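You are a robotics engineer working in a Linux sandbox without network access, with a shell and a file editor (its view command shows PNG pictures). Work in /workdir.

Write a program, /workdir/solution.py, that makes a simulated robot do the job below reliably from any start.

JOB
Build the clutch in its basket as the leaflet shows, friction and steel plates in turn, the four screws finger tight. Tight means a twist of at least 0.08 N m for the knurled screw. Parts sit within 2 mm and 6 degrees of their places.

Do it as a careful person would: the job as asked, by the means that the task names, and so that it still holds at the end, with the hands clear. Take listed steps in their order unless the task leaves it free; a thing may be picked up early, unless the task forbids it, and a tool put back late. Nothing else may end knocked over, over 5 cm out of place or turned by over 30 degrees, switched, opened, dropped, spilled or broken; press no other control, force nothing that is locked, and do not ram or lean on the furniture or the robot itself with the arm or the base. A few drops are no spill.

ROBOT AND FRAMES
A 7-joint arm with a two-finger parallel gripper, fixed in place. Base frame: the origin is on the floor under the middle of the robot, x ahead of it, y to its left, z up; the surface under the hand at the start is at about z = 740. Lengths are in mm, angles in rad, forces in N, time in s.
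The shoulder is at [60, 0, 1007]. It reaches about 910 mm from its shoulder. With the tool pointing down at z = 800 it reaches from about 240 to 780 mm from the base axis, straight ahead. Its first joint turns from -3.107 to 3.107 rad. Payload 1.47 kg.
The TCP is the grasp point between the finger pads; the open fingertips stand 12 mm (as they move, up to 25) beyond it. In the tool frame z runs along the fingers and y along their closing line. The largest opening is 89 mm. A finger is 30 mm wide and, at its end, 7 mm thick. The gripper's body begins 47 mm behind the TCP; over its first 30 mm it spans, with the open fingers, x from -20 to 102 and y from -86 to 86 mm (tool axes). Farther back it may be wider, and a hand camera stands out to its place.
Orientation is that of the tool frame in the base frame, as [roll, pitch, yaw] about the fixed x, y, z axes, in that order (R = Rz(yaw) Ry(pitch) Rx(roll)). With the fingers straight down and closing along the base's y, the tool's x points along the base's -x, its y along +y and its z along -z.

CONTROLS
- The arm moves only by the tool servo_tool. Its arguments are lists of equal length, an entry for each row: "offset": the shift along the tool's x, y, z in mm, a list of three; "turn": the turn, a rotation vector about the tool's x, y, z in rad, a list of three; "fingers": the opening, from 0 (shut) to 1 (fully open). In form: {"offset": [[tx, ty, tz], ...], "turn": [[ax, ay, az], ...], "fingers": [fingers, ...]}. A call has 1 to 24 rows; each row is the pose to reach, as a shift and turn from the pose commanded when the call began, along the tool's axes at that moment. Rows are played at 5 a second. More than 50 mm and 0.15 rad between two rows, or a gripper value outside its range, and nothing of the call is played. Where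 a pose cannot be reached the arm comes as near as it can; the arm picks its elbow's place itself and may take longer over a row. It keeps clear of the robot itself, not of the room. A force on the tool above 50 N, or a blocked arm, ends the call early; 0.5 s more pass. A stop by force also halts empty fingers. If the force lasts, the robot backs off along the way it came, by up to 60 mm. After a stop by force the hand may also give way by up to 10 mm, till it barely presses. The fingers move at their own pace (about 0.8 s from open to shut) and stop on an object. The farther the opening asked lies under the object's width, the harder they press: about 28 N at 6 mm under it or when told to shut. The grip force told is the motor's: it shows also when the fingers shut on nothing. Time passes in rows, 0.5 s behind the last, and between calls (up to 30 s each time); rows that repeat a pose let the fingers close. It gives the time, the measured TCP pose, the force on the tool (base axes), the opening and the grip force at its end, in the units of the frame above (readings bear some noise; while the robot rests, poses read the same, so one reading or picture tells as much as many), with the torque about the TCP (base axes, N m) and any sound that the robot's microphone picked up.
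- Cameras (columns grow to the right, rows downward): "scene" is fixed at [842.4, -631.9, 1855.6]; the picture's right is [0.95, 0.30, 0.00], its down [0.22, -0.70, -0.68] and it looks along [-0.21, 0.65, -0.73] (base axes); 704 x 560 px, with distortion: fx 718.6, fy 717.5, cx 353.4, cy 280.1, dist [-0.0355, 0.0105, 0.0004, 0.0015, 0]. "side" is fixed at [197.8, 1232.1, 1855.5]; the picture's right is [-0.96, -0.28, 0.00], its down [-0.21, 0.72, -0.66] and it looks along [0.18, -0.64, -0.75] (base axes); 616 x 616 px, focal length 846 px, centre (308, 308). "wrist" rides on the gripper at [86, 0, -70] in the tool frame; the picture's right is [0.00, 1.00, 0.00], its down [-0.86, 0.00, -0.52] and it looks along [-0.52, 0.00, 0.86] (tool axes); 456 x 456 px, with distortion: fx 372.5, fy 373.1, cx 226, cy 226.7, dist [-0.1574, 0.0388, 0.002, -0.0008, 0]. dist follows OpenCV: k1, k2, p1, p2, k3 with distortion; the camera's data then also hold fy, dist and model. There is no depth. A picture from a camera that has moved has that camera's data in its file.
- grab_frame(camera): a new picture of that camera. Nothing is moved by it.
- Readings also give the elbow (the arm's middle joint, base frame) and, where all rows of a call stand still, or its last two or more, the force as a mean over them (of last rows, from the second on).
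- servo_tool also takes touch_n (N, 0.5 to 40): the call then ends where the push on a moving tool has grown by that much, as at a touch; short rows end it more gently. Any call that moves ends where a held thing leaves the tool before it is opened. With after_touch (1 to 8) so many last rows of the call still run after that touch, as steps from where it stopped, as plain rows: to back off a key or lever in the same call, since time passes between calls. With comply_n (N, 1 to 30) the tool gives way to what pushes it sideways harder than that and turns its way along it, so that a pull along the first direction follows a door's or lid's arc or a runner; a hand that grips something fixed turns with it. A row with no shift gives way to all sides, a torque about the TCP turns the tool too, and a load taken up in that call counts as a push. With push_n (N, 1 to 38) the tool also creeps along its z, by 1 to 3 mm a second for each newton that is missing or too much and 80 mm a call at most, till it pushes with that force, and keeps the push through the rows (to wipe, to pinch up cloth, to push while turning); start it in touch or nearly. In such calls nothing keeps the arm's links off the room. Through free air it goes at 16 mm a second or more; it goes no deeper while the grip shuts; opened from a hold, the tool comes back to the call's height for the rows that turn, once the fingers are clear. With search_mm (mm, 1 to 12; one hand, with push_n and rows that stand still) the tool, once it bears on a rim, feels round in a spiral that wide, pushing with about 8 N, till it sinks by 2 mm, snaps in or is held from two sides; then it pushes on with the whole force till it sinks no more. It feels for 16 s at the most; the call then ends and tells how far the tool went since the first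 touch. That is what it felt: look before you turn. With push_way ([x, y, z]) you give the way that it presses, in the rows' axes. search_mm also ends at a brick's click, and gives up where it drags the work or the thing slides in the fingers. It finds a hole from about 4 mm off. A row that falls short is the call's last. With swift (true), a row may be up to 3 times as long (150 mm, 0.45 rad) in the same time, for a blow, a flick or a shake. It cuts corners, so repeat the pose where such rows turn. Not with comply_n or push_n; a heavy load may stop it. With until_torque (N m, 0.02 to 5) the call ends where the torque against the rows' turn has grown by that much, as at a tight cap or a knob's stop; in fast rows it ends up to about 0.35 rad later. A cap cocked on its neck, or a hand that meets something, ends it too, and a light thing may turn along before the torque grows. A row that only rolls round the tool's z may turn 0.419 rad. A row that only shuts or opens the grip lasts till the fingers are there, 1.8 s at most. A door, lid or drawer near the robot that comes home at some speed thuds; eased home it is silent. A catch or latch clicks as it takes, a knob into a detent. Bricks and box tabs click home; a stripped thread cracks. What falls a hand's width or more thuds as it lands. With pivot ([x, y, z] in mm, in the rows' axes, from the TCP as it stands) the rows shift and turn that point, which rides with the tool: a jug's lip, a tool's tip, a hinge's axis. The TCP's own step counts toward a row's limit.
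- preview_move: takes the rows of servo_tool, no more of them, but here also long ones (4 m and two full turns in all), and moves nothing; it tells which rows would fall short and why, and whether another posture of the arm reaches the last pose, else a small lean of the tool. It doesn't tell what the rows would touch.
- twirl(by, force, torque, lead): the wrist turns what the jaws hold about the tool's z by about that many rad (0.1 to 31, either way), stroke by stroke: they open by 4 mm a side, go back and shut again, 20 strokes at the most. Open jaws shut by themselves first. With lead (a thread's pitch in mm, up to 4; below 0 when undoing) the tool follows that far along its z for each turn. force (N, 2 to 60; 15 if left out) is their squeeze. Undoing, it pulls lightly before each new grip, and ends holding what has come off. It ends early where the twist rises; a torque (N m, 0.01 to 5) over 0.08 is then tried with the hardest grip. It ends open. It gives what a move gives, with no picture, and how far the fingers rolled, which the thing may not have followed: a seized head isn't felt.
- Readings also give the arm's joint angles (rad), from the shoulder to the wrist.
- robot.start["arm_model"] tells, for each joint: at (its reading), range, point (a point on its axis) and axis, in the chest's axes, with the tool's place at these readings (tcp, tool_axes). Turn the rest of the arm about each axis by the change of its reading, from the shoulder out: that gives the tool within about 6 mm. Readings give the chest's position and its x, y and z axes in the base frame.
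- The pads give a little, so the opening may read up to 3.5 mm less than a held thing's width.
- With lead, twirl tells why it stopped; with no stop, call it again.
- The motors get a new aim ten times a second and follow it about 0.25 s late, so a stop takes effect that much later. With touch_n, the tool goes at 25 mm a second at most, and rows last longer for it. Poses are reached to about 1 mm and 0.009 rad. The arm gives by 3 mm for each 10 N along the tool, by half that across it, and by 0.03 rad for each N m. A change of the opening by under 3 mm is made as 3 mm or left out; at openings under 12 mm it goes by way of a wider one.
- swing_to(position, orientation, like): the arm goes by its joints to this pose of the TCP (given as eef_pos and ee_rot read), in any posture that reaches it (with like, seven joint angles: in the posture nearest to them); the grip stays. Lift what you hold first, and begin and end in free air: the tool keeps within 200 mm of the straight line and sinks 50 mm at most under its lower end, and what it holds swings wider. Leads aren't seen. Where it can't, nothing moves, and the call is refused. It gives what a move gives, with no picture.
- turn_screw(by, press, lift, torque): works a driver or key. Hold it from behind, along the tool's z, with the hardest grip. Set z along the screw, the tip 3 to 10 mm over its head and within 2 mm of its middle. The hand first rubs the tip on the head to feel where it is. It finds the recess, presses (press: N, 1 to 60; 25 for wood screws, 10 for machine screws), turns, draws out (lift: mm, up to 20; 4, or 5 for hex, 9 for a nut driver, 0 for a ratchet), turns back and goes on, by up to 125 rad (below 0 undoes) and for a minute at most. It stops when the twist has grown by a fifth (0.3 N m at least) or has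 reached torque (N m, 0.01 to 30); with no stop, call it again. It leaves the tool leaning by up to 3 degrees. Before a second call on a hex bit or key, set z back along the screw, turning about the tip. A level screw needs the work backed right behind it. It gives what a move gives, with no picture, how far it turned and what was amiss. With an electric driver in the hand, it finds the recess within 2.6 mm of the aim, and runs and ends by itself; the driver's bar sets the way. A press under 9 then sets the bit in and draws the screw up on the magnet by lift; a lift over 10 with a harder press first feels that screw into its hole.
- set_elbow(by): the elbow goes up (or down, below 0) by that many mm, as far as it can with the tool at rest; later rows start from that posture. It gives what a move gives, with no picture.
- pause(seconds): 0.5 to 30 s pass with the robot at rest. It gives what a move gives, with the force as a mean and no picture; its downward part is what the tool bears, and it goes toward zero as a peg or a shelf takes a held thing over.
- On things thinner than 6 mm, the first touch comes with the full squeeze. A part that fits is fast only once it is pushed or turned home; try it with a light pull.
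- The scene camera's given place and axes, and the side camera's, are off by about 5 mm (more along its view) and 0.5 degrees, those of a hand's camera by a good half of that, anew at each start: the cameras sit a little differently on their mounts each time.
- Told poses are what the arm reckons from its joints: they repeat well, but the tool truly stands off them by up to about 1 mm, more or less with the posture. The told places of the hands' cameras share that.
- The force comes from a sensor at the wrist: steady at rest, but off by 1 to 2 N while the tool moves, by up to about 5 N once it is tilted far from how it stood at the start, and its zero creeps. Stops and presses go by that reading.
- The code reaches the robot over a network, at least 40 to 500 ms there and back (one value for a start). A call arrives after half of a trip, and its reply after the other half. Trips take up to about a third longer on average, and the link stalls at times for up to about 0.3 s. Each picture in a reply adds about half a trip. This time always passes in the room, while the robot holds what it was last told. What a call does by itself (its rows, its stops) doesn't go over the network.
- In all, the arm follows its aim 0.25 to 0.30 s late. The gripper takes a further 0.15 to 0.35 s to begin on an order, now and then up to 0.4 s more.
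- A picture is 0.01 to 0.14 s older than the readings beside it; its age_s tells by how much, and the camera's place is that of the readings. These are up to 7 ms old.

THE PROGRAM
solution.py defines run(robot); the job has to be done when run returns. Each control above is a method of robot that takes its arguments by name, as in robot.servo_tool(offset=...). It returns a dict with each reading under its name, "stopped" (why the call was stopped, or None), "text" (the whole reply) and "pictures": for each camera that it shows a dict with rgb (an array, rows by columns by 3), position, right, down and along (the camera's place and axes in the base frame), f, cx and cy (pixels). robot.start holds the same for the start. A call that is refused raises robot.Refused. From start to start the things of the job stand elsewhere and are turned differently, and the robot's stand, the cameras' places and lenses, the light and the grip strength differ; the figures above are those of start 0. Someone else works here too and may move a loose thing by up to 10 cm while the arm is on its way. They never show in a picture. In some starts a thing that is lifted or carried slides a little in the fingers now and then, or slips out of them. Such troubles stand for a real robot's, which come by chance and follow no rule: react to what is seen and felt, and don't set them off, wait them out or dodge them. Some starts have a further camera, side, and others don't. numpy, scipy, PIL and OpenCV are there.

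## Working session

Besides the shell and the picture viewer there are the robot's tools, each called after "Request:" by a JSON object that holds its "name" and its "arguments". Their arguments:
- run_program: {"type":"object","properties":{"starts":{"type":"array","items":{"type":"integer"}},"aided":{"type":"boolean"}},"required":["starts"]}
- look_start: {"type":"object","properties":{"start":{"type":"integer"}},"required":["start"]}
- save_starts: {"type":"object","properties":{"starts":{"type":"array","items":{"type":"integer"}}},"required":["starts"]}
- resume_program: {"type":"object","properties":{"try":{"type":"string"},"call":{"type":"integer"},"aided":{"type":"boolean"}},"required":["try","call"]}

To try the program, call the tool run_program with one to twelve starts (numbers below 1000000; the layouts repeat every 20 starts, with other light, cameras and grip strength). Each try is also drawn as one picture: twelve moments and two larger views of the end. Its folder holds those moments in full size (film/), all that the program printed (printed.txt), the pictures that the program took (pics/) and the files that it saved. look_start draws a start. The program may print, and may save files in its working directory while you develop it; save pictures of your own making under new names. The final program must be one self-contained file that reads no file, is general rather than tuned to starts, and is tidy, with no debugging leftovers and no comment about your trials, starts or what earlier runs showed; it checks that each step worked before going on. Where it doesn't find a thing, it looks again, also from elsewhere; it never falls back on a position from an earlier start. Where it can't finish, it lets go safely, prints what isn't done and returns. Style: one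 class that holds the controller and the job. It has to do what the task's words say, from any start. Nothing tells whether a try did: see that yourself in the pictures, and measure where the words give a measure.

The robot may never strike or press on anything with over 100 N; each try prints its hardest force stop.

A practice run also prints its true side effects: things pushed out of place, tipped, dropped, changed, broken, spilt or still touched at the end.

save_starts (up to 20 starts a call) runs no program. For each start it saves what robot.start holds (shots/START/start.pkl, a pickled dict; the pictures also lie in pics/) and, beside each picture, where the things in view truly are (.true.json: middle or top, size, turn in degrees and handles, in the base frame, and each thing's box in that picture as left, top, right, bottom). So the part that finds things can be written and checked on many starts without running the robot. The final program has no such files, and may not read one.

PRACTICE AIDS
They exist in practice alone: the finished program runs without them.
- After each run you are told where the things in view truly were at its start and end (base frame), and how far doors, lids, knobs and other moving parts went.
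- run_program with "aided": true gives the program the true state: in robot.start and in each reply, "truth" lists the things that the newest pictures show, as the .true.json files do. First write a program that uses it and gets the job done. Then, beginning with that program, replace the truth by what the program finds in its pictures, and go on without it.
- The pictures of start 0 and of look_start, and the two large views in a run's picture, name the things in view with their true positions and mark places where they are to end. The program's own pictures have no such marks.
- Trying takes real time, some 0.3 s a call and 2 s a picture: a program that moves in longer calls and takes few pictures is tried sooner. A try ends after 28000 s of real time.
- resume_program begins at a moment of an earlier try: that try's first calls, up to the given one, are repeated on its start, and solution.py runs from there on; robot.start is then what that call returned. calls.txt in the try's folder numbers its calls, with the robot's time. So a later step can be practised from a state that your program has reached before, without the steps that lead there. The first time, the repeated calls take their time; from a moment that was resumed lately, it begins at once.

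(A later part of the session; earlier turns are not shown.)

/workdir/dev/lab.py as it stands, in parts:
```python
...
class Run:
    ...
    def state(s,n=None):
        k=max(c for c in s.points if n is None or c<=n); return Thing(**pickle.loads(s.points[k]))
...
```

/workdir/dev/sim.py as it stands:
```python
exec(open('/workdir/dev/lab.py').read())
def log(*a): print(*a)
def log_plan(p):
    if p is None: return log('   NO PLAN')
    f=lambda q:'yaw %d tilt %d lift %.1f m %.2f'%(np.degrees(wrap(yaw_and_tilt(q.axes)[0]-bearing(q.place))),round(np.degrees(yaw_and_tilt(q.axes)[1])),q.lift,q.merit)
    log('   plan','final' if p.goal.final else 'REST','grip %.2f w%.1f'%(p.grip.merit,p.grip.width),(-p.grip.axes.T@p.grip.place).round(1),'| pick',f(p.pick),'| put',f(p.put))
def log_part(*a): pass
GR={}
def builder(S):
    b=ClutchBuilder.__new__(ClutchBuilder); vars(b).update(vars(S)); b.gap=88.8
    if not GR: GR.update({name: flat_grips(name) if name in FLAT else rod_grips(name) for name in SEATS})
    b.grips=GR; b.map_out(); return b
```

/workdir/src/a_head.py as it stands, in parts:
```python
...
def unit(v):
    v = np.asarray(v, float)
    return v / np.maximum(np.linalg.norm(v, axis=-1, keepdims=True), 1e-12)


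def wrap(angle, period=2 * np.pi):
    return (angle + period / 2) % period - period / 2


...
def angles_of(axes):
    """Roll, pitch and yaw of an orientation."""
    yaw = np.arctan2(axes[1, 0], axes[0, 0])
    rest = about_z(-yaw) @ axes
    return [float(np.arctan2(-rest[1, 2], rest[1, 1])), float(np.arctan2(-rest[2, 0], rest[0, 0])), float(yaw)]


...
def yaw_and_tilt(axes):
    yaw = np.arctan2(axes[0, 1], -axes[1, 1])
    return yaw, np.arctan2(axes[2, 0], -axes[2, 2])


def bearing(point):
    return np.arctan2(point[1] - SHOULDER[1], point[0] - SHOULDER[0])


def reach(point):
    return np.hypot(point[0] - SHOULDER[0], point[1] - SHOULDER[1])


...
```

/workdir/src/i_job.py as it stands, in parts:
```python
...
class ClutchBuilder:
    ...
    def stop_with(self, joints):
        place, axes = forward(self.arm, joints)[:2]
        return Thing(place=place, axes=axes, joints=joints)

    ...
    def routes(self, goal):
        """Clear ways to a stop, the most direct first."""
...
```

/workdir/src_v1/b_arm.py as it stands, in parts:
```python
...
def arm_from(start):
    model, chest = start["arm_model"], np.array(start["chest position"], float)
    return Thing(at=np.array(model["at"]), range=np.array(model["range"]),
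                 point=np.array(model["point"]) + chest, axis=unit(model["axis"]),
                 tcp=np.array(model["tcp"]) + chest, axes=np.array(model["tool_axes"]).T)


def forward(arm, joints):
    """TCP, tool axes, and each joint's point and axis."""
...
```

View /workdir/runs/028_start44/film.png

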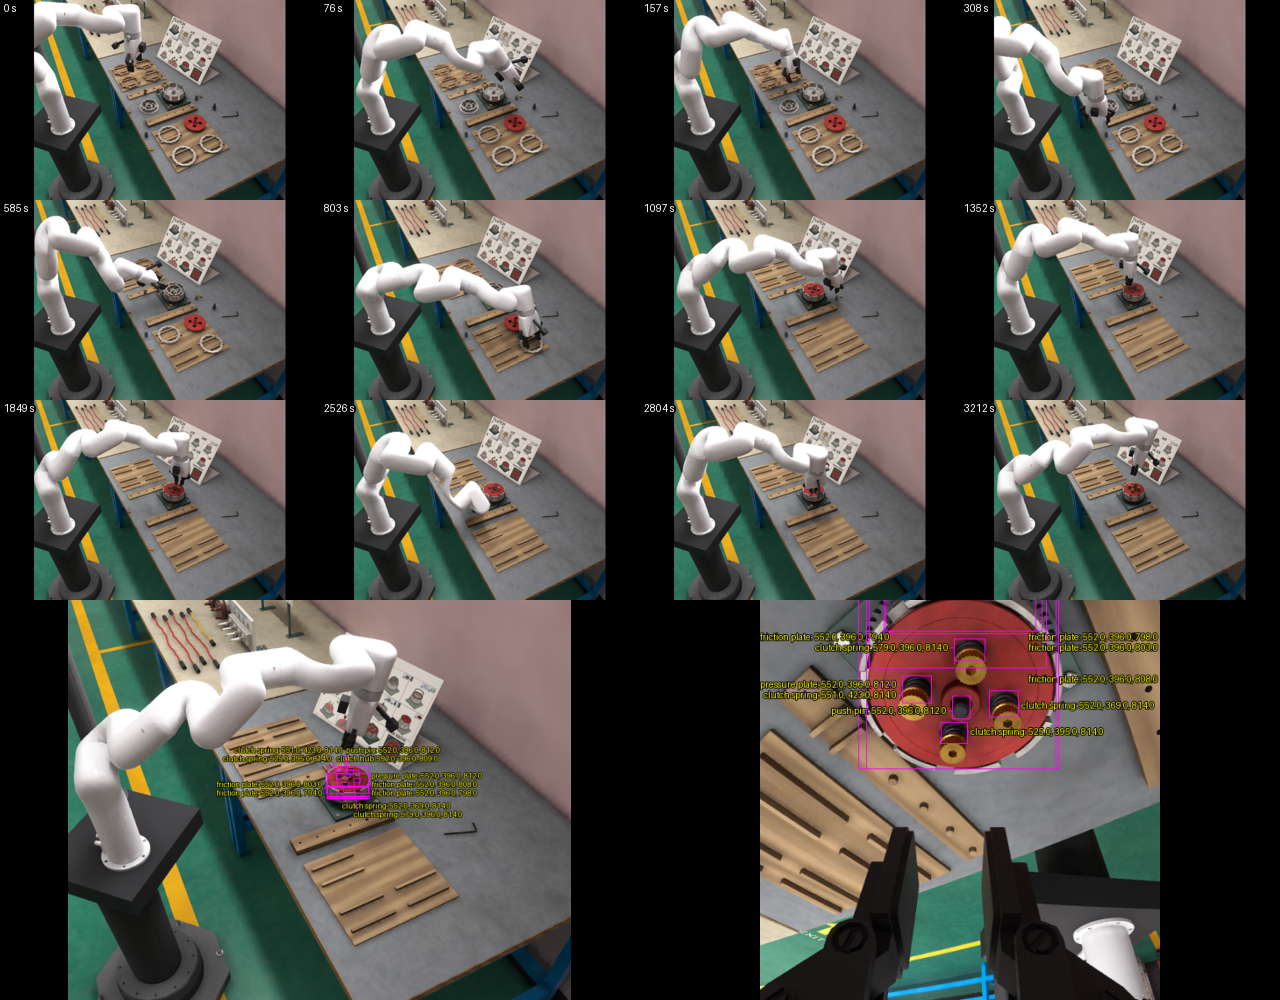

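```bash
cd /workdir; cat > /tmp/a.py <<'EOF'
exec(open('/workdir/dev/sim.py').read())
import re
arm=Run('028_start44').state().arm; seen=set()
for f in sorted(glob.glob('/workdir/runs/028_*/log.txt')):
    for l in open(f):
        if 'REFUSED' in l:
            A=[np.array(x.split(),float) for x in re.findall(r'\[([^\]]*)\]',l)]
            key=(f,tuple(A[2].round()))
            if key in seen: continue
            seen.add(key)
            p,ax,P,_=forward(arm,A[3]); p0,ax0,P0,_=forward(arm,A[1])
            print(f[-10:-8],l.split()[0],l.split()[-1],'from z%d t%d w%d'%(A[0][2],np.degrees(yaw_and_tilt(ax0)[1]),P0[5,2]),A[1][3:],'to',A[2].round(),'r%d t%d y%d wz%d wr%d'%(reach(p),np.degrees(yaw_and_tilt(ax)[1]),np.degrees(wrap(yaw_and_tilt(ax)[0]-bearing(p))),P[5,2],reach(P[5])),A[3][1:])
EOF
python3 /tmp/a.py | tr -s ' ' | head -60
```

```text
26 181 1 from z859 t0 w1108 [ 2.17 -0.01 0.81 0.53] to [-24. 398. 819.] r406 t51 y-35 wz1023 wr265 [-0.01 0. 2.71 -1.91 0.67 2.6 ]
26 206 1 from z884 t0 w1128 [ 1.69 -0.01 1. 2.1 ] to [-150. 549. 845.] r588 t51 y-98 wz1040 wr579 [ 0.83 0. 1.33 -0.79 1.5 2.29]
26 1087 2 from z793 t-10 w1023 [2.71 0.3 0.3 2.34] to [476. 413. 872.] r583 t79 y60 wz973 wr468 [ 0.62 0. 1.93 1.57 1.36 -2.53]
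27 205 1 from z852 t0 w1098 [2.61 0.03 0.73 1.03] to [ 51. 323. 813.] r322 t51 y-72 wz1018 wr277 [ 0.04 0. 2.67 -1.09 1.05 2.65]
27 1136 2 from z801 t60 w969 [ 1.02 2.38 0.07 -2.28] to [539. 144. 782.] r497 t-20 y-28 wz1037 wr502 [0.58 0. 1.77 0.16 1.12 0.34]
27 1179 2 from z799 t69 w950 [ 2.24 2.29 0.95 -2.82] to [531. 135. 785.] r489 t-9 y-57 wz1039 wr438 [0.4 0. 2.06 0.2 0.79 0.81]
27 1327 3 from z904 t49 w1005 [ 2.85 -0.07 -0.53 0.04] to [616. 302. 872.] r630 t-40 y76 wz1083 wr616 [ 0.95 0. 0.99 -0.61 1.57 -0.99]
27 1456 3 from z848 t70 w998 [ 2.27 2.22 0.88 -2.71] to [522. 129. 785.] r480 t-10 y-87 wz1032 wr409 [0.34 0. 2.18 0.29 0.66 1.24]
28 901 2 from z879 t69 w1028 [ 2.45 2.21 0.85 -2.69] to [503. 254. 785.] r509 t-9 y-28 wz1040 wr472 [0.49 0. 1.91 0.1 0.9 0.4 ]
28 1110 2 from z790 t59 w975 [ 2.51 -2.16 0.81 2.82] to [577. 404. 873.] r656 t-29 y82 wz1102 wr608 [ 0.89 0. 1.04 -0.5 1.4 -1.13]
28 1167 2 from z799 t69 w949 [ 2.4 -1.82 1.11 2.81] to [492. 194. 785.] r471 t-10 y0 wz1041 wr440 [ 0.4 0. 2.05 0. 0.87 -0. ]
28 1209 2 from z791 t59 w979 [ 2.51 -2.15 0.83 2.8 ] to [570. 397. 873.] r646 t-30 y112 wz1091 wr538 [ 0.61 0. 1.55 -0.64 0.95 -1.45]
40 1296 3 from z845 t0 w1092 [ 2.17 0.01 0.77 -2.59] to [567. 392. 869.] r641 t90 y-52 wz934 wr491 [ 0.77 0. 1.8 -1.82 1.42 2.59]
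40 1399 2 from z808 t70 w961 [ 2.52 2.04 1.08 -2.86] to [502. 254. 785.] r509 t-9 y-28 wz1040 wr472 [0.49 0. 1.91 0.1 0.9 0.4 ]
40 1441 2 from z798 t69 w951 [ 2.52 2.05 1.09 -2.89] to [500. 244. 785.] r504 t-9 y-58 wz1038 wr452 [0.44 0. 2. 0.2 0.81 0.82]
43 1046 2 from z801 t70 w955 [ 2.44 -2.25 1.03 2.89] to [480. 277. 783.] r506 t-9 y58 wz1038 wr452 [ 0.44 0. 2. -0.2 0.8 -0.82]
43 1128 2 from z798 t0 w1045 [ 2.1 -0.02 0.67 -0.04] to [565. 394. 864.] r639 t89 y-53 wz927 wr492 [ 0.79 0. 1.79 -1.8 1.42 2.59]
43 1167 2 from z801 t70 w954 [ 2.52 2.1 1.08 -2.9 ] to [431. 257. 787.] r449 t-10 y0 wz1042 wr418 [ 0.34 0. 2.14 0. 0.84 -0. ]
43 1208 2 from z801 t70 w955 [ 2.44 -2.26 1.02 2.88] to [423. 264. 783.] r448 t-9 y28 wz1039 wr411 [ 0.33 0. 2.17 -0.11 0.8 -0.39]
43 1377 3 from z848 t0 w1092 [ 2.07 -0.01 0.81 0. ] to [571. 405. 864.] r652 t89 y-83 wz913 wr614 [ 1.23 0. 0.98 -1.39 1.8 2.23]
43 1510 2 from z800 t70 w953 [ 2.51 2.09 1.09 -2.88] to [498. 246. 783.] r506 t-9 y-58 wz1038 wr452 [0.44 0. 2. 0.2 0.8 0.82]
43 1585 2 from z793 t-10 w1041 [ 2.13 -0.3 0.7 -1.24] to [568. 329. 870.] r604 t79 y-18 wz984 wr384 [ 0.4 0. 2.28 -2.58 0.99 2.9 ]
43 1753 2 from z800 t70 w951 [ 2.52 2.1 1.09 -2.89] to [491. 239. 783.] r492 t-9 y-87 wz1028 wr422 [0.38 0. 2.13 0.28 0.67 1.25]
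44 864 3 from z849 t69 w996 [ 2.47 1.79 1.09 -2.69] to [464. 292. 785.] r498 t-9 y-28 wz1040 wr461 [0.46 0. 1.96 0.1 0.88 0.4 ]
44 902 2 from z800 t69 w953 [ 2.51 -1.24 1.31 2.88] to [441. 310. 785.] r492 t-9 y57 wz1037 wr440 [ 0.41 0. 2.05 -0.2 0.79 -0.81]
44 1208 3 from z848 t69 w999 [ 2.46 1.79 1.08 -2.69] to [463. 282. 785.] r492 t-9 y-57 wz1037 wr440 [0.41 0. 2.05 0.2 0.79 0.81]
44 1284 3 from z845 t0 w1092 [ 2.17 -0.01 0.77 -1.54] to [529. 428. 869.] r634 t90 y-57 wz932 wr501 [ 0.8 0. 1.75 -1.73 1.47 2.56]
44 1387 3 from z849 t69 w1000 [ 2.47 1.79 1.08 -2.69] to [456. 273. 785.] r479 t-10 y-88 wz1032 wr409 [0.34 0. 2.18 0.29 0.66 1.25]
```

```bash
cd /workdir; cat src/a_head.py src/b_arm.py > solution.py; cat >> solution.py <<'EOF'
def run(robot):
    np.set_printoptions(precision=2,suppress=True,linewidth=200)
    arm=arm_from(robot.start); S=Thing(j=np.array(robot.start['joint angles']))
    def go(j,say=True):
        j=np.array(j,float); p,a=forward(arm,j)[:2]; j0=S.j
        P=np.array([forward(arm,j0+t*(j-j0))[0] for t in np.linspace(0,1,21)]); d=unit(P[-1]-P[0]); q=P-P[0]
        dev=np.linalg.norm(q-np.clip(q@d,0,q[-1]@d)[:,None]*d,axis=1).max(); sink=min(P[0,2],P[-1,2])-P[:,2].min()
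        try:
            r=robot.swing_to(position=p.tolist(),orientation=angles_of(a),like=j.tolist()); S.j=np.array(r['joint angles']); ok='ok %.2f t%.1f'%(abs(S.j-j).max(),r['clock'])
        except robot.Refused as e: ok='REFUSED'
        if say: print(j0,'->',j,'z%d dev%d sink%d'%(p[2],dev,sink),ok)
        return ok!='REFUSED'
    def walk(j,n):
        j0=S.j.copy()
        for k in range(1,n+1):
            if not go(j0+(np.array(j)-j0)*k/n,False): print('walk refused at',k,n,j0+(np.array(j)-j0)*k/n); return
    walk([0.5,-0.3,0,2.0,0,1.0,0],3)
    for A,B in (([0.0,-0.3,0,2.3,2.04,1.08,-2.86],[0.5,-0.1,0,1.9,0.1,0.9,0.4]),([0.0,0.04,0,2.72,1.94,1.06,-2.8],[0.5,0.3,0,1.9,0.1,0.9,0.4]),([0.5,0.1,0,2.17,0,0.77,0],[0.8,0.5,0,1.8,-1.8,1.42,2.59])):
        walk(A,8); 
        if not go(B):
            go((np.array(A)+B)/2); go(B)
        walk(A,8); print('walk'); walk(B,8)
EOF
```

```text
(no output)
```

Request:
{"name": "run_program", "arguments": {"starts": [44], "aided": true}}

```text
start 44: the program ran to its end; ended at 117 s after 78 calls; force stops 0; side effects: none; picture: runs/029_start44/film.png
truly, at the start (base frame, mm): thrust washer middle [467.0, 493.0, 758.0], turned -45.0 degrees; clutch hub middle [441.0, 284.0, 761.0], turned 46.0 degrees; friction plate middle [148.0, 545.0, 757.0], turned -22.0 degrees; steel plate middle [610.0, 122.0, 757.0], turned -44.0 degrees; friction plate middle [252.0, 443.0, 757.0], turned -18.0 degrees; steel plate middle [716.0, 21.0, 757.0], turned -37.0 degrees; friction plate middle [258.0, 656.0, 757.0], turned -14.0 degrees; steel plate middle [824.0, 134.0, 757.0], turned -30.0 degrees; friction plate middle [362.0, 554.0, 757.0], turned -10.0 degrees; push pin middle [793.0, 386.0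, 763.0], turned 154.0 degrees; thrust bearing middle [674.0, 349.0, 769.0], turned -46.0 degrees; pressure plate middle [718.0, 235.0, 761.0], turned -39.0 degrees; clutch spring middle [503.0, 81.0, 755.0], turned 81.0 degrees; clutch spring middle [449.0, 418.0, 755.0], turned -61.0 degrees; clutch spring middle [381.0, 377.0, 763.0], turned 152.0 degrees; clutch spring middle [681.0, 431.0, 755.0], turned -62.0 degrees
truly, at the end (base frame, mm): thrust washer middle [467.0, 493.0, 758.0], turned -45.0 degrees; clutch hub middle [441.0, 284.0, 761.0], turned 46.0 degrees; friction plate middle [148.0, 545.0, 757.0], turned -22.0 degrees; steel plate middle [610.0, 122.0, 757.0], turned -44.0 degrees; friction plate middle [252.0, 443.0, 757.0], turned -18.0 degrees; steel plate middle [716.0, 21.0, 757.0], turned -37.0 degrees; friction plate middle [258.0, 656.0, 757.0], turned -14.0 degrees; steel plate middle [824.0, 134.0, 757.0], turned -30.0 degrees; friction plate middle [362.0, 554.0, 757.0], turned -10.0 degrees; push pin middle [793.0, 386.0, 763.0], turned 154.0 degrees; thrust bearing middle [674.0, 349.0, 769.0], turned -46.0 degrees; pressure plate middle [718.0, 235.0, 761.0], turned -39.0 degrees; clutch spring middle [503.0, 81.0, 755.0], turned 81.0 degrees; clutch spring middle [449.0, 418.0, 755.0], turned -61.0 degrees; clutch spring middle [381.0, 377.0, 763.0], turned 152.0 degrees; clutch spring middle [681.0, 431.0, 755.0], turned -62.0 degrees
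[ 0.04 -0.3  -0.04  2.3   2.03  1.07 -2.87] -> [ 0.5 -0.1  0.   1.9  0.1  0.9  0.4] z1111 dev24 sink9 ok 0.16 t21.4
walk
[ 0.29  0.04 -0.3   2.72  1.94  1.08 -2.8 ] -> [0.5 0.3 0.  1.9 0.1 0.9 0.4] z889 dev56 sink8 ok 0.00 t60.4
walk
[ 0.47  0.1   0.03  2.18 -0.    0.76 -0.  ] -> [ 0.8   0.5   0.    1.8  -1.8   1.42  2.59] z1033 dev67 sink14 ok 0.01 t95.7
walk
```

```bash
cd /workdir; grep REFUSED runs/028_start44/log.txt | head -3 | cut -c45-; grep REFUSED runs/028_start26/log.txt | head -1 | cut -c45-; cat > /tmp/a.py <<'EOF'
exec(open('/workdir/dev/sim.py').read())
import re
R=Run('028_start44'); b=builder(R.state(864))
for l in [l for l in open(R.dir+'/log.txt') if 'REFUSED' in l][:1]:
    A=[np.array(x.split(),float) for x in re.findall(r'\[([^\]]*)\]',l)]
    b.joints=A[1]; b.place,b.axes=forward(b.arm,A[1])[:2]; b.gap=5
    goal=b.stop_with(A[3])
    for r in islice(b.routes(goal),3):
        print('route'); j0=A[1]
        for s in r:
            P=np.array([forward(b.arm,j0+t*(s.joints-j0))[0] for t in np.linspace(0,1,11)]); print(s.place,s.joints,P[:,2].round()); j0=s.joints
EOF
python3 /tmp/a.py; sed -n 858,868p runs/028_start44/calls.txt
```

```text
moved [541.5   2.3 849.1] [-0.36  0.25 -0.01  2.47  1.79  1.09 -2.69] [464.17 292.28 785.18] [0.6  0.46 0.   1.96 0.1  0.88 0.4 ] 3
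moved [541.5   2.3 849.1] [-0.36  0.25 -0.01  2.47  1.79  1.09 -2.69] [464.17 292.28 785.18] [0.6  0.46 0.   1.96 0.1  0.88 0.4 ] 2
moved [491.8   1.9 899. ] [-0.39 -0.03 -0.04  2.65  1.69  1.1  -2.58] [464.17 292.28 785.18] [0.6  0.46 0.   1.96 0.1  0.88 0.4 ] 2
moved [  9.4 473.4 859. ] [ 1.66  0.16  0.02  2.17 -0.01  0.81  0.53] [-24.42 398.4  819.44] [ 2.   -0.01  0.    2.71 -1.91  0.67  2.6 ] 1
route
[463.27 292.93 834.89] [0.6  0.37 0.   1.93 0.09 1.   0.41] [847. 844. 840. 835. 829. 825. 821. 820. 821. 826. 835.]
[463.27 292.93 784.89] [0.6  0.46 0.   1.96 0.1  0.88 0.4 ] [835. 830. 825. 820. 815. 810. 805. 800. 795. 790. 785.]
route
[539.53   5.93 897.24] [-0.36  0.09  0.    2.5   1.73  1.06 -2.55] [847. 852. 857. 862. 868. 873. 878. 882. 887. 892. 897.]
[463.27 292.93 784.89] [0.6  0.46 0.   1.96 0.1  0.88 0.4 ] [897. 882. 867. 852. 837. 824. 812. 802. 794. 788. 785.]
route
[422.82 263.54 834.89] [0.6  0.23 0.   2.14 0.1  0.93 0.4 ] [847. 843. 838. 832. 827. 822. 819. 819. 821. 826. 835.]
[463.27 292.93 784.89] [0.6  0.46 0.   1.96 0.1  0.88 0.4 ] [835. 830. 826. 821. 817. 812. 807. 801. 796. 790. 785.]
858 1402.3 s servo_tool
859 1404.7 s servo_tool
860 1406.3 s servo_tool
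861 1408.0 s servo_tool
862 1409.1 s servo_tool
863 1410.5 s swing_to
864 1412.7 s swing_to
865 1414.2 s pause
866 1414.5 s grab_frame
867 1416.2 s swing_to
868 1417.4 s servo_tool
```

```bash
cd /workdir; python3 - <<'EOF'
s=open('solution.py').read(); s=s[:s.index("    for A,B in")]+'''    for A,B in (([-0.36,0.25,0,2.47,1.79,1.09,-2.69],[0.6,0.37,0,1.93,0.09,1.0,0.41]),([-0.39,-0.03,0,2.65,1.69,1.1,-2.58],[0.6,0.3,0,1.93,0.09,1.0,0.41]),([1.66,.16,0,2.17,0,.81,.53],[2,-.01,0,2.71,-1.91,.67,2.6])):
        walk(A,8); go(A)
        if not go(B):
            M=(np.array(A)+B)/2
            if go(M): go(B)
        walk(A,8); print('walk'); walk(B,8)
'''
open('solution.py','w').write(s)
EOF
```

```text
(no output)
```

Request:
{"name": "run_program", "arguments": {"starts": [44], "aided": true}}

```text
start 44: the program ran to its end; ended at 115 s after 83 calls; force stops 0; side effects: none; picture: runs/030_start44/film.png
truly, at the start (base frame, mm): thrust washer middle [467.0, 493.0, 758.0], turned -45.0 degrees; clutch hub middle [441.0, 284.0, 761.0], turned 46.0 degrees; friction plate middle [148.0, 545.0, 757.0], turned -22.0 degrees; steel plate middle [610.0, 122.0, 757.0], turned -44.0 degrees; friction plate middle [252.0, 443.0, 757.0], turned -18.0 degrees; steel plate middle [716.0, 21.0, 757.0], turned -37.0 degrees; friction plate middle [258.0, 656.0, 757.0], turned -14.0 degrees; steel plate middle [824.0, 134.0, 757.0], turned -30.0 degrees; friction plate middle [362.0, 554.0, 757.0], turned -10.0 degrees; push pin middle [793.0, 386.0, 763.0], turned 154.0 degrees; thrust bearing middle [674.0, 349.0, 769.0], turned -46.0 degrees; pressure plate middle [718.0, 235.0, 761.0], turned -39.0 degrees; clutch spring middle [503.0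, 81.0, 755.0], turned 81.0 degrees; clutch spring middle [449.0, 418.0, 755.0], turned -61.0 degrees; clutch spring middle [381.0, 377.0, 763.0], turned 152.0 degrees; clutch spring middle [681.0, 431.0, 755.0], turned -62.0 degrees
truly, at the end (base frame, mm): thrust washer middle [467.0, 493.0, 758.0], turned -45.0 degrees; clutch hub middle [441.0, 284.0, 761.0], turned 46.0 degrees; friction plate middle [148.0, 545.0, 757.0], turned -22.0 degrees; steel plate middle [610.0, 122.0, 757.0], turned -44.0 degrees; friction plate middle [252.0, 443.0, 757.0], turned -18.0 degrees; steel plate middle [716.0, 21.0, 757.0], turned -37.0 degrees; friction plate middle [258.0, 656.0, 757.0], turned -14.0 degrees; steel plate middle [824.0, 134.0, 757.0], turned -30.0 degrees; friction plate middle [362.0, 554.0, 757.0], turned -10.0 degrees; push pin middle [793.0, 386.0, 763.0], turned 154.0 degrees; thrust bearing middle [674.0, 349.0, 769.0], turned -46.0 degrees; pressure plate middle [718.0, 235.0, 761.0], turned -39.0 degrees; clutch spring middle [503.0, 81.0, 755.0], turned 81.0 degrees; clutch spring middle [449.0, 418.0, 755.0], turned -61.0 degrees; clutch spring middle [381.0, 377.0, 763.0], turned 152.0 degrees; clutch spring middle [681.0, 431.0, 755.0], turned -62.0 degrees
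[-0.34  0.25 -0.02  2.47  1.79  1.09 -2.68] -> [-0.36  0.25  0.    2.47  1.79  1.09 -2.69] z847 dev0 sink0 ok 0.02 t17.7
[-0.34  0.25 -0.02  2.47  1.79  1.09 -2.68] -> [0.6  0.37 0.   1.93 0.09 1.   0.41] z835 dev28 sink15 ok 0.01 t22.2
walk
[-0.24 -0.03 -0.15  2.65  1.69  1.09 -2.58] -> [-0.39 -0.03  0.    2.65  1.69  1.1  -2.58] z898 dev0 sink0 ok 0.15 t57.3
[-0.24 -0.03 -0.15  2.65  1.69  1.09 -2.58] -> [0.6  0.3  0.   1.93 0.09 1.   0.41] z870 dev28 sink10 ok 0.03 t61.6
walk
[ 1.62  0.16  0.04  2.17 -0.01  0.81  0.54] -> [1.66 0.16 0.   2.17 0.   0.81 0.53] z861 dev0 sink0 ok 0.04 t94.4
[ 1.62  0.16  0.04  2.17 -0.01  0.81  0.53] -> [ 2.   -0.01  0.    2.71 -1.91  0.67  2.6 ] z819 dev40 sink0 REFUSED
[ 1.62  0.16  0.04  2.17 -0.01  0.81  0.53] -> [ 1.83  0.07  0.    2.44 -0.95  0.74  1.56] z836 dev4 sink0 ok 0.01 t96.8
[ 1.82  0.07  0.01  2.44 -0.95  0.74  1.57] -> [ 2.   -0.01  0.    2.71 -1.91  0.67  2.6 ] z819 dev2 sink0 REFUSED
walk
walk refused at 8 8 [ 2.   -0.01  0.    2.71 -1.91  0.67  2.6 ]
```

```bash
cd /workdir; f(){ awk -v a=$2 -v b=$3 '$1>=a && $1<=b' runs/$1/log.txt | grep -vE " reg |REFUSED|route |lumps|last look" | tr -s ' ' | cut -c1-${4:-150}; }; f 028_start43 815 1000; echo ....; f 028_start43 1800 2000
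```

```text
 817 fit screw [646.1 231.3 757.3] [0. 0. 1.] 0.7 
 817 plan final grip -0.50 w16.2 [ 0. 0. 27.5] | pick yaw -6 tilt 0 lift 0.0 m 1.00 | put yaw -3 tilt 0 lift 0.0 m 1.00
 830 picked -0.5 16.0 16.2 [0.7, 0.6, -0.3] 19.9 
 836 hold [-0.16 0.11 -0.14] [-0. 0. -0.] 0.6 16.0
 845 put 2.4 [0.4 0.28 2.44] [0.1, -0.1, 2.9] 
 855 NOT SEATED [-0.32 0.78 2.01] 0.84 1.0
 855 == screw 16 clock 1210 real 1359
 864 fit screw [613.8 361.8 834.7] [0. 0. 1.] 0.56 
 870 inspect [-0.25 0.06 0.43] 0.91 1.0
 870 == fasten 17 clock 1230 real 1377
 879 at screw -0.1
 898 ! servo_tool stopped in row 16: the torque grew by the amount asked; the commanded pose is now the measured one
 898 ran down 6 15.7 [-0.07, 0.09, -0.09] [2.1, 0.6, -0.5] stopped in row 16: the torque grew by the amount asked; the commanded pose is now the measu
 913 at screw -0.5
 914 twirl the twist at the wrist rose to the torque asked for xes: [[1.0, 0.0, 0.0], [0.0, 1.0, 0.0], [0.0, 0.0, 1.0]] fingers rolled: 0.017 strokes:
 927 NOT SEATED [0.16 0.49 1.79] 0.92 1.0
 927 == fasten 17 clock 1358 real 1734
 938 at screw -0.2
 939 ! servo_tool stopped in row 4: the torque grew by the amount asked; the commanded pose is now the measured one
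 939 ran down 0 16.0 [-0.08, 0.06, 0.0] [1.0, 1.4, -0.3] stopped in row 4: the torque grew by the amount asked; the commanded pose is now the measured
 953 at screw 0.2
 954 twirl the twist at the wrist rose to the torque asked for xes: [[1.0, 0.0, 0.0], [0.0, 1.0, 0.0], [0.0, 0.0, 1.0]] fingers rolled: 0.175 strokes:
 967 inspect [-0.4 0.36 0.94] 0.66 1.0
 967 == screw 17 clock 1426 real 1842
 976 fit screw [572.4 130.7 749.6] [ 0. 0. -1.] 0.66 
 976 plan REST grip -0.12 w4.9 [-16.7 0. 24.8] | pick yaw -30 tilt 70 lift 0.0 m 0.89 | put yaw -28 tilt -10 lift 0.0 m 0.95
 990 picked -0.5 4.8 4.9 [0.2, 0.8, -2.4] 21.7 
 992 ! servo_tool stopped in row 2: the held thing left the tool; the commanded pose is now the measured one
 996 hold [-0. 0. 0.] [-0. -0. -0.] 0.0 0.0
 996 LOST at [572.22 128.97 776.25]
 997 look about [572.22 128.97 776.25]
....
1800 put 0.7 [0.38 0.27 0.7 ] [-0.2, 0.4, -0.6] 
1803 == screw 19 clock 2826 real 3992
1812 fit screw [481.1 258.6 746.9] [ 0.51 -0.86 -0. ] 0.57 
1812 plan final grip -0.09 w16.2 [-6.3 0. 25.2] | pick yaw 91 tilt 60 lift 0.0 m 0.87 | put yaw 127 tilt -30 lift 0.0 m 0.83
1823 picked -0.6 16.3 16.2 [2.6, -0.4, 0.1] 19.0 
1829 hold [-0.06 -0.19 -0.06] [-0. 0. 0.] 0.56 16.3
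1836 put 1.7 [ 0.08 -0.33 1.7 ] [-1.2, -0.1, 2.3] 
1845 inspect [-0.69 0.3 0.24] 0.91 1.0
1845 == fasten 20 clock 2883 real 4064
1857 at screw -0.3
1876 ! servo_tool stopped in row 16: the torque grew by the amount asked; the commanded pose is now the measured one
1876 ran down 6 15.7 [-0.07, 0.06, -0.05] [0.7, -0.4, -0.3] stopped in row 16: the torque grew by the amount asked; the commanded pose is now the meas
1889 at screw -0.4
1890 twirl the twist at the wrist rose to the torque asked for xes: [[1.0, 0.0, 0.0], [0.0, 1.0, 0.0], [0.0, 0.0, 1.0]] fingers rolled: 0.122 strokes:
1899 NOT SEATED [ 0.11 0.08 -0.64] 0.56 1.0
1899 == fasten 20 clock 3008 real 4473
1909 at screw 0.0
1910 ! servo_tool stopped in row 4: the torque grew by the amount asked; the commanded pose is now the measured one
1910 ran down 0 16.0 [-0.04, 0.07, -0.02] [1.5, -0.1, -0.5] stopped in row 4: the torque grew by the amount asked; the commanded pose is now the measu
1923 at screw 0.0
1924 twirl the twist at the wrist rose to the torque asked for xes: [[1.0, 0.0, 0.0], [0.0, 1.0, 0.0], [0.0, 0.0, 1.0]] fingers rolled: 0.017 strokes:
1933 NOT SEATED [ 0.24 -0.06 -0.74] 0.57 1.0
1933 == fasten 20 clock 3067 real 4591
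1943 at screw -0.2
1944 ! servo_tool stopped in row 4: the torque grew by the amount asked; the commanded pose is now the measured one
1944 ran down 0 16.0 [-0.08, 0.06, -0.06] [0.9, -0.1, -0.4] stopped in row 4: the torque grew by the amount asked; the commanded pose is now the measu
1956 at screw -0.2
1957 twirl the twist at the wrist rose to the torque asked for xes: [[1.0, 0.0, 0.0], [0.0, 1.0, 0.0], [0.0, 0.0, 1.0]] fingers rolled: 0.175 strokes:
1966 NOT SEATED [ 0.14 -0.09 -0.66] 0.57 1.0
```

```bash
cd /workdir && ls && wc -l src/*.py && cat dev/mk.py && cat dev/hook.py && cat dev/sim.py
```

```text
dev
pics
runs
shots
solution.py
src
src_v0
src_v1
start0
v
   77 src/a_head.py
   40 src/b_arm.py
  119 src/c_view.py
  155 src/d_edges.py
   88 src/e_parts.py
   88 src/f_bench.py
  277 src/g_rods.py
  228 src/h_plan.py
  729 src/i_job.py
 1801 total
"""mk.py final | mk.py [touch=1] [stop=N] [from=RUN:CALL]"""
import sys,glob,re,pickle,zlib,base64
src=''.join(open(f).read() for f in sorted(glob.glob('/workdir/src/*.py')))
if 'final' in sys.argv:
    out=[]
    for l in src.split('\n'):
        if l.endswith('#D'): continue
        out.append(l[1:-5] if l.endswith('#D1') else l)
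    src='\n'.join(out)
else:
    o=dict(a.split('=') for a in sys.argv[1:]); state,call='',0
    if 'from' in o:
        r,call=o['from'].split(':'); call=int(call); P=pickle.load(open(glob.glob('/workdir/runs/'+r+'*/dev.pkl')[0],'rb'))['points']
        state=base64.b64encode(zlib.compress(P[call])).decode()
    src+=open('/workdir/dev/hook.py').read()+'VERBOSE=%s\nTOUCH=%s\nSTOP_AT=%s\nCALL0=%d\nSTATE=%r\n'%(o.get('v',0),o.get('touch',0),o.get('stop',0),call,state)
compile(src,'s','exec'); open('/workdir/solution.py','w').write(src); print(len(src.split('\n')),'lines')

import pickle as _pk, time as _time, base64 as _b64, zlib as _zl, os as _os, traceback as _tb
np.set_printoptions(precision=2,suppress=True,linewidth=250,legacy='1.25' if int(np.__version__[0])>1 else False)
DEV=Thing(calls=0,truth=[],views={},t0=_time.time(),clock=0,lines=[],points={})
class Proxy:
    def __init__(s,r): s.r=r; s.start=r.start; s.Refused=r.Refused
    def __getattr__(s,n):
        def f(**k):
            DEV.calls+=1; o=getattr(s.r,n)(**k)
            if VERBOSE and n!='grab_frame': log('      >',n[:5],len(k.get('offset',[])),np.round(k['offset'][-1],1) if 'offset' in k else '',o['eef_pos'],o['wrist_force'],o['finger_gap'],(o['stopped'] or '')[:50])
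            DEV.clock=o.get('clock',DEV.clock)
            if n=='grab_frame': DEV.truth=o.get('truth') or []
            elif o.get('stopped') and not any(w in o['stopped'] for w in('changed by as much','rose to the torque','torque against')): log('!',n,o['stopped'][:160])
            for l in o.get('text','').split('\n'):
                if l.startswith(('sound','heard')): log('!',l[:100])
            return o
        return f
def log(*a):
    DEV.lines.append(' '.join(['%4d'%DEV.calls]+[str(x) for x in a]))
    open('log.txt','a').write(DEV.lines[-1]+'\n')
def keep_view(b,v):
    import inspect
    DEV.views[DEV.calls]=dict(gap=b.gap,mount=b.mount,grey=b.grey,held=b.held,who=[f.function for f in inspect.stack(0)[2:6]],truth=DEV.truth,told=b.place,built=len(b.built))
TN={'washer':'thrust washer','hub':'clutch hub','pin':'push pin','bearing':'thrust bearing','spring':'clutch spring','screw':'knurled screw'}
def log_part(b,tag,p):
    c=p.place+(p.axes[:,2]*FLAT[p.name].height/2 if p.name in FLAT else 0); T=[t for t in DEV.truth if t['name']==TN.get(p.name,p.name) and np.linalg.norm(np.array(t['centre'])-c)<40]
    t=min(T,key=lambda t:np.linalg.norm(np.array(t['centre'])-c)) if T else None
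    if t or not tag.startswith(' '): log(tag,p.name,c.round(1),p.axes[:,2].round(2),round(float(p.match),2),('| true-est %s tilt %s'%((np.array(t['centre'])-c).round(1),t['tilt']) if t else ''))
def log_plan(p):
    if p is None: return log('   NO PLAN')
    f=lambda q:'yaw %d tilt %d lift %.1f m %.2f'%(np.degrees(wrap(yaw_and_tilt(q.axes)[0]-bearing(q.place))),round(np.degrees(yaw_and_tilt(q.axes)[1])),q.lift,q.merit)
    log('   plan','final' if p.goal.final else 'REST','grip %.2f w%.1f'%(p.grip.merit,p.grip.width),(-p.grip.axes.T@p.grip.place).round(1),'| pick',f(p.pick),'| put',f(p.put))
KEEP='failed tight arm opening mount grey table basket facing leaflet held blocks loose built surveys'.split()
def checkpoint(b,name):
    log('==',name,len(b.built),'clock %d real %d'%(DEV.clock,_time.time()-DEV.t0))
    DEV.points[DEV.calls]=_pk.dumps({k:getattr(b,k) for k in KEEP}); dump()
    if STOP_AT and len(b.built)>=STOP_AT: raise RuntimeError('dev stop')
def dump(): _pk.dump(dict(views=DEV.views,points=DEV.points),open('dev.pkl','wb'))
def dev_touch(b):
    if not TOUCH: return
    axes=tool_axes(bearing(b.basket.place),0); p=b.basket.place+(65+tip_length(3))*UP
    b.travel(p+45*UP,axes); b.grip(3); v=b.register(b.look()); q,a=b.told(v,p,axes); b.align(q+5*UP,a); f0=b.reply['wrist_force'][2]
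    for k in np.arange(2,-4,-.7):
        b.move(q+k*UP,a); f=b.reply['wrist_force'][2]-f0; log('touch',round(k,1),(b.place-q).round(1),round(f,1),b.gap)
        if f>5: break
    b.move(q+45*UP); b.grip(88.8)
def run(robot):
    b=ClutchBuilder.__new__(ClutchBuilder); r=Proxy(robot)
    if STATE:
        S=_pk.loads(_zl.decompress(_b64.b64decode(STATE))); af=arm_from
        globals()['arm_from']=lambda s:S['arm']; b.__init__(r); vars(b).update(S); DEV.calls=CALL0; b.map_out(); b.overview=b.look() if b.leaflet is None else None
    else: b.__init__(r)
    try: b.run()
    except Exception: print(_tb.format_exc()[-900:])
    dump(); print('calls',DEV.calls,'clock',DEV.clock,'real',round(_time.time()-DEV.t0),'built',len(b.built),'surveys',b.surveys)
exec(open('/workdir/dev/lab.py').read())
def log(*a): print(*a)
def log_plan(p):
    if p is None: return log('   NO PLAN')
    f=lambda q:'yaw %d tilt %d lift %.1f m %.2f'%(np.degrees(wrap(yaw_and_tilt(q.axes)[0]-bearing(q.place))),round(np.degrees(yaw_and_tilt(q.axes)[1])),q.lift,q.merit)
    log('   plan','final' if p.goal.final else 'REST','grip %.2f w%.1f'%(p.grip.merit,p.grip.width),(-p.grip.axes.T@p.grip.place).round(1),'| pick',f(p.pick),'| put',f(p.put))
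def log_part(*a): pass
GR={}
def builder(S):
    b=ClutchBuilder.__new__(ClutchBuilder); vars(b).update(vars(S)); b.gap=88.8
    if not GR: GR.update({name: flat_grips(name) if name in FLAT else rod_grips(name) for name in SEATS})
    b.grips=GR; b.map_out(); return b
```

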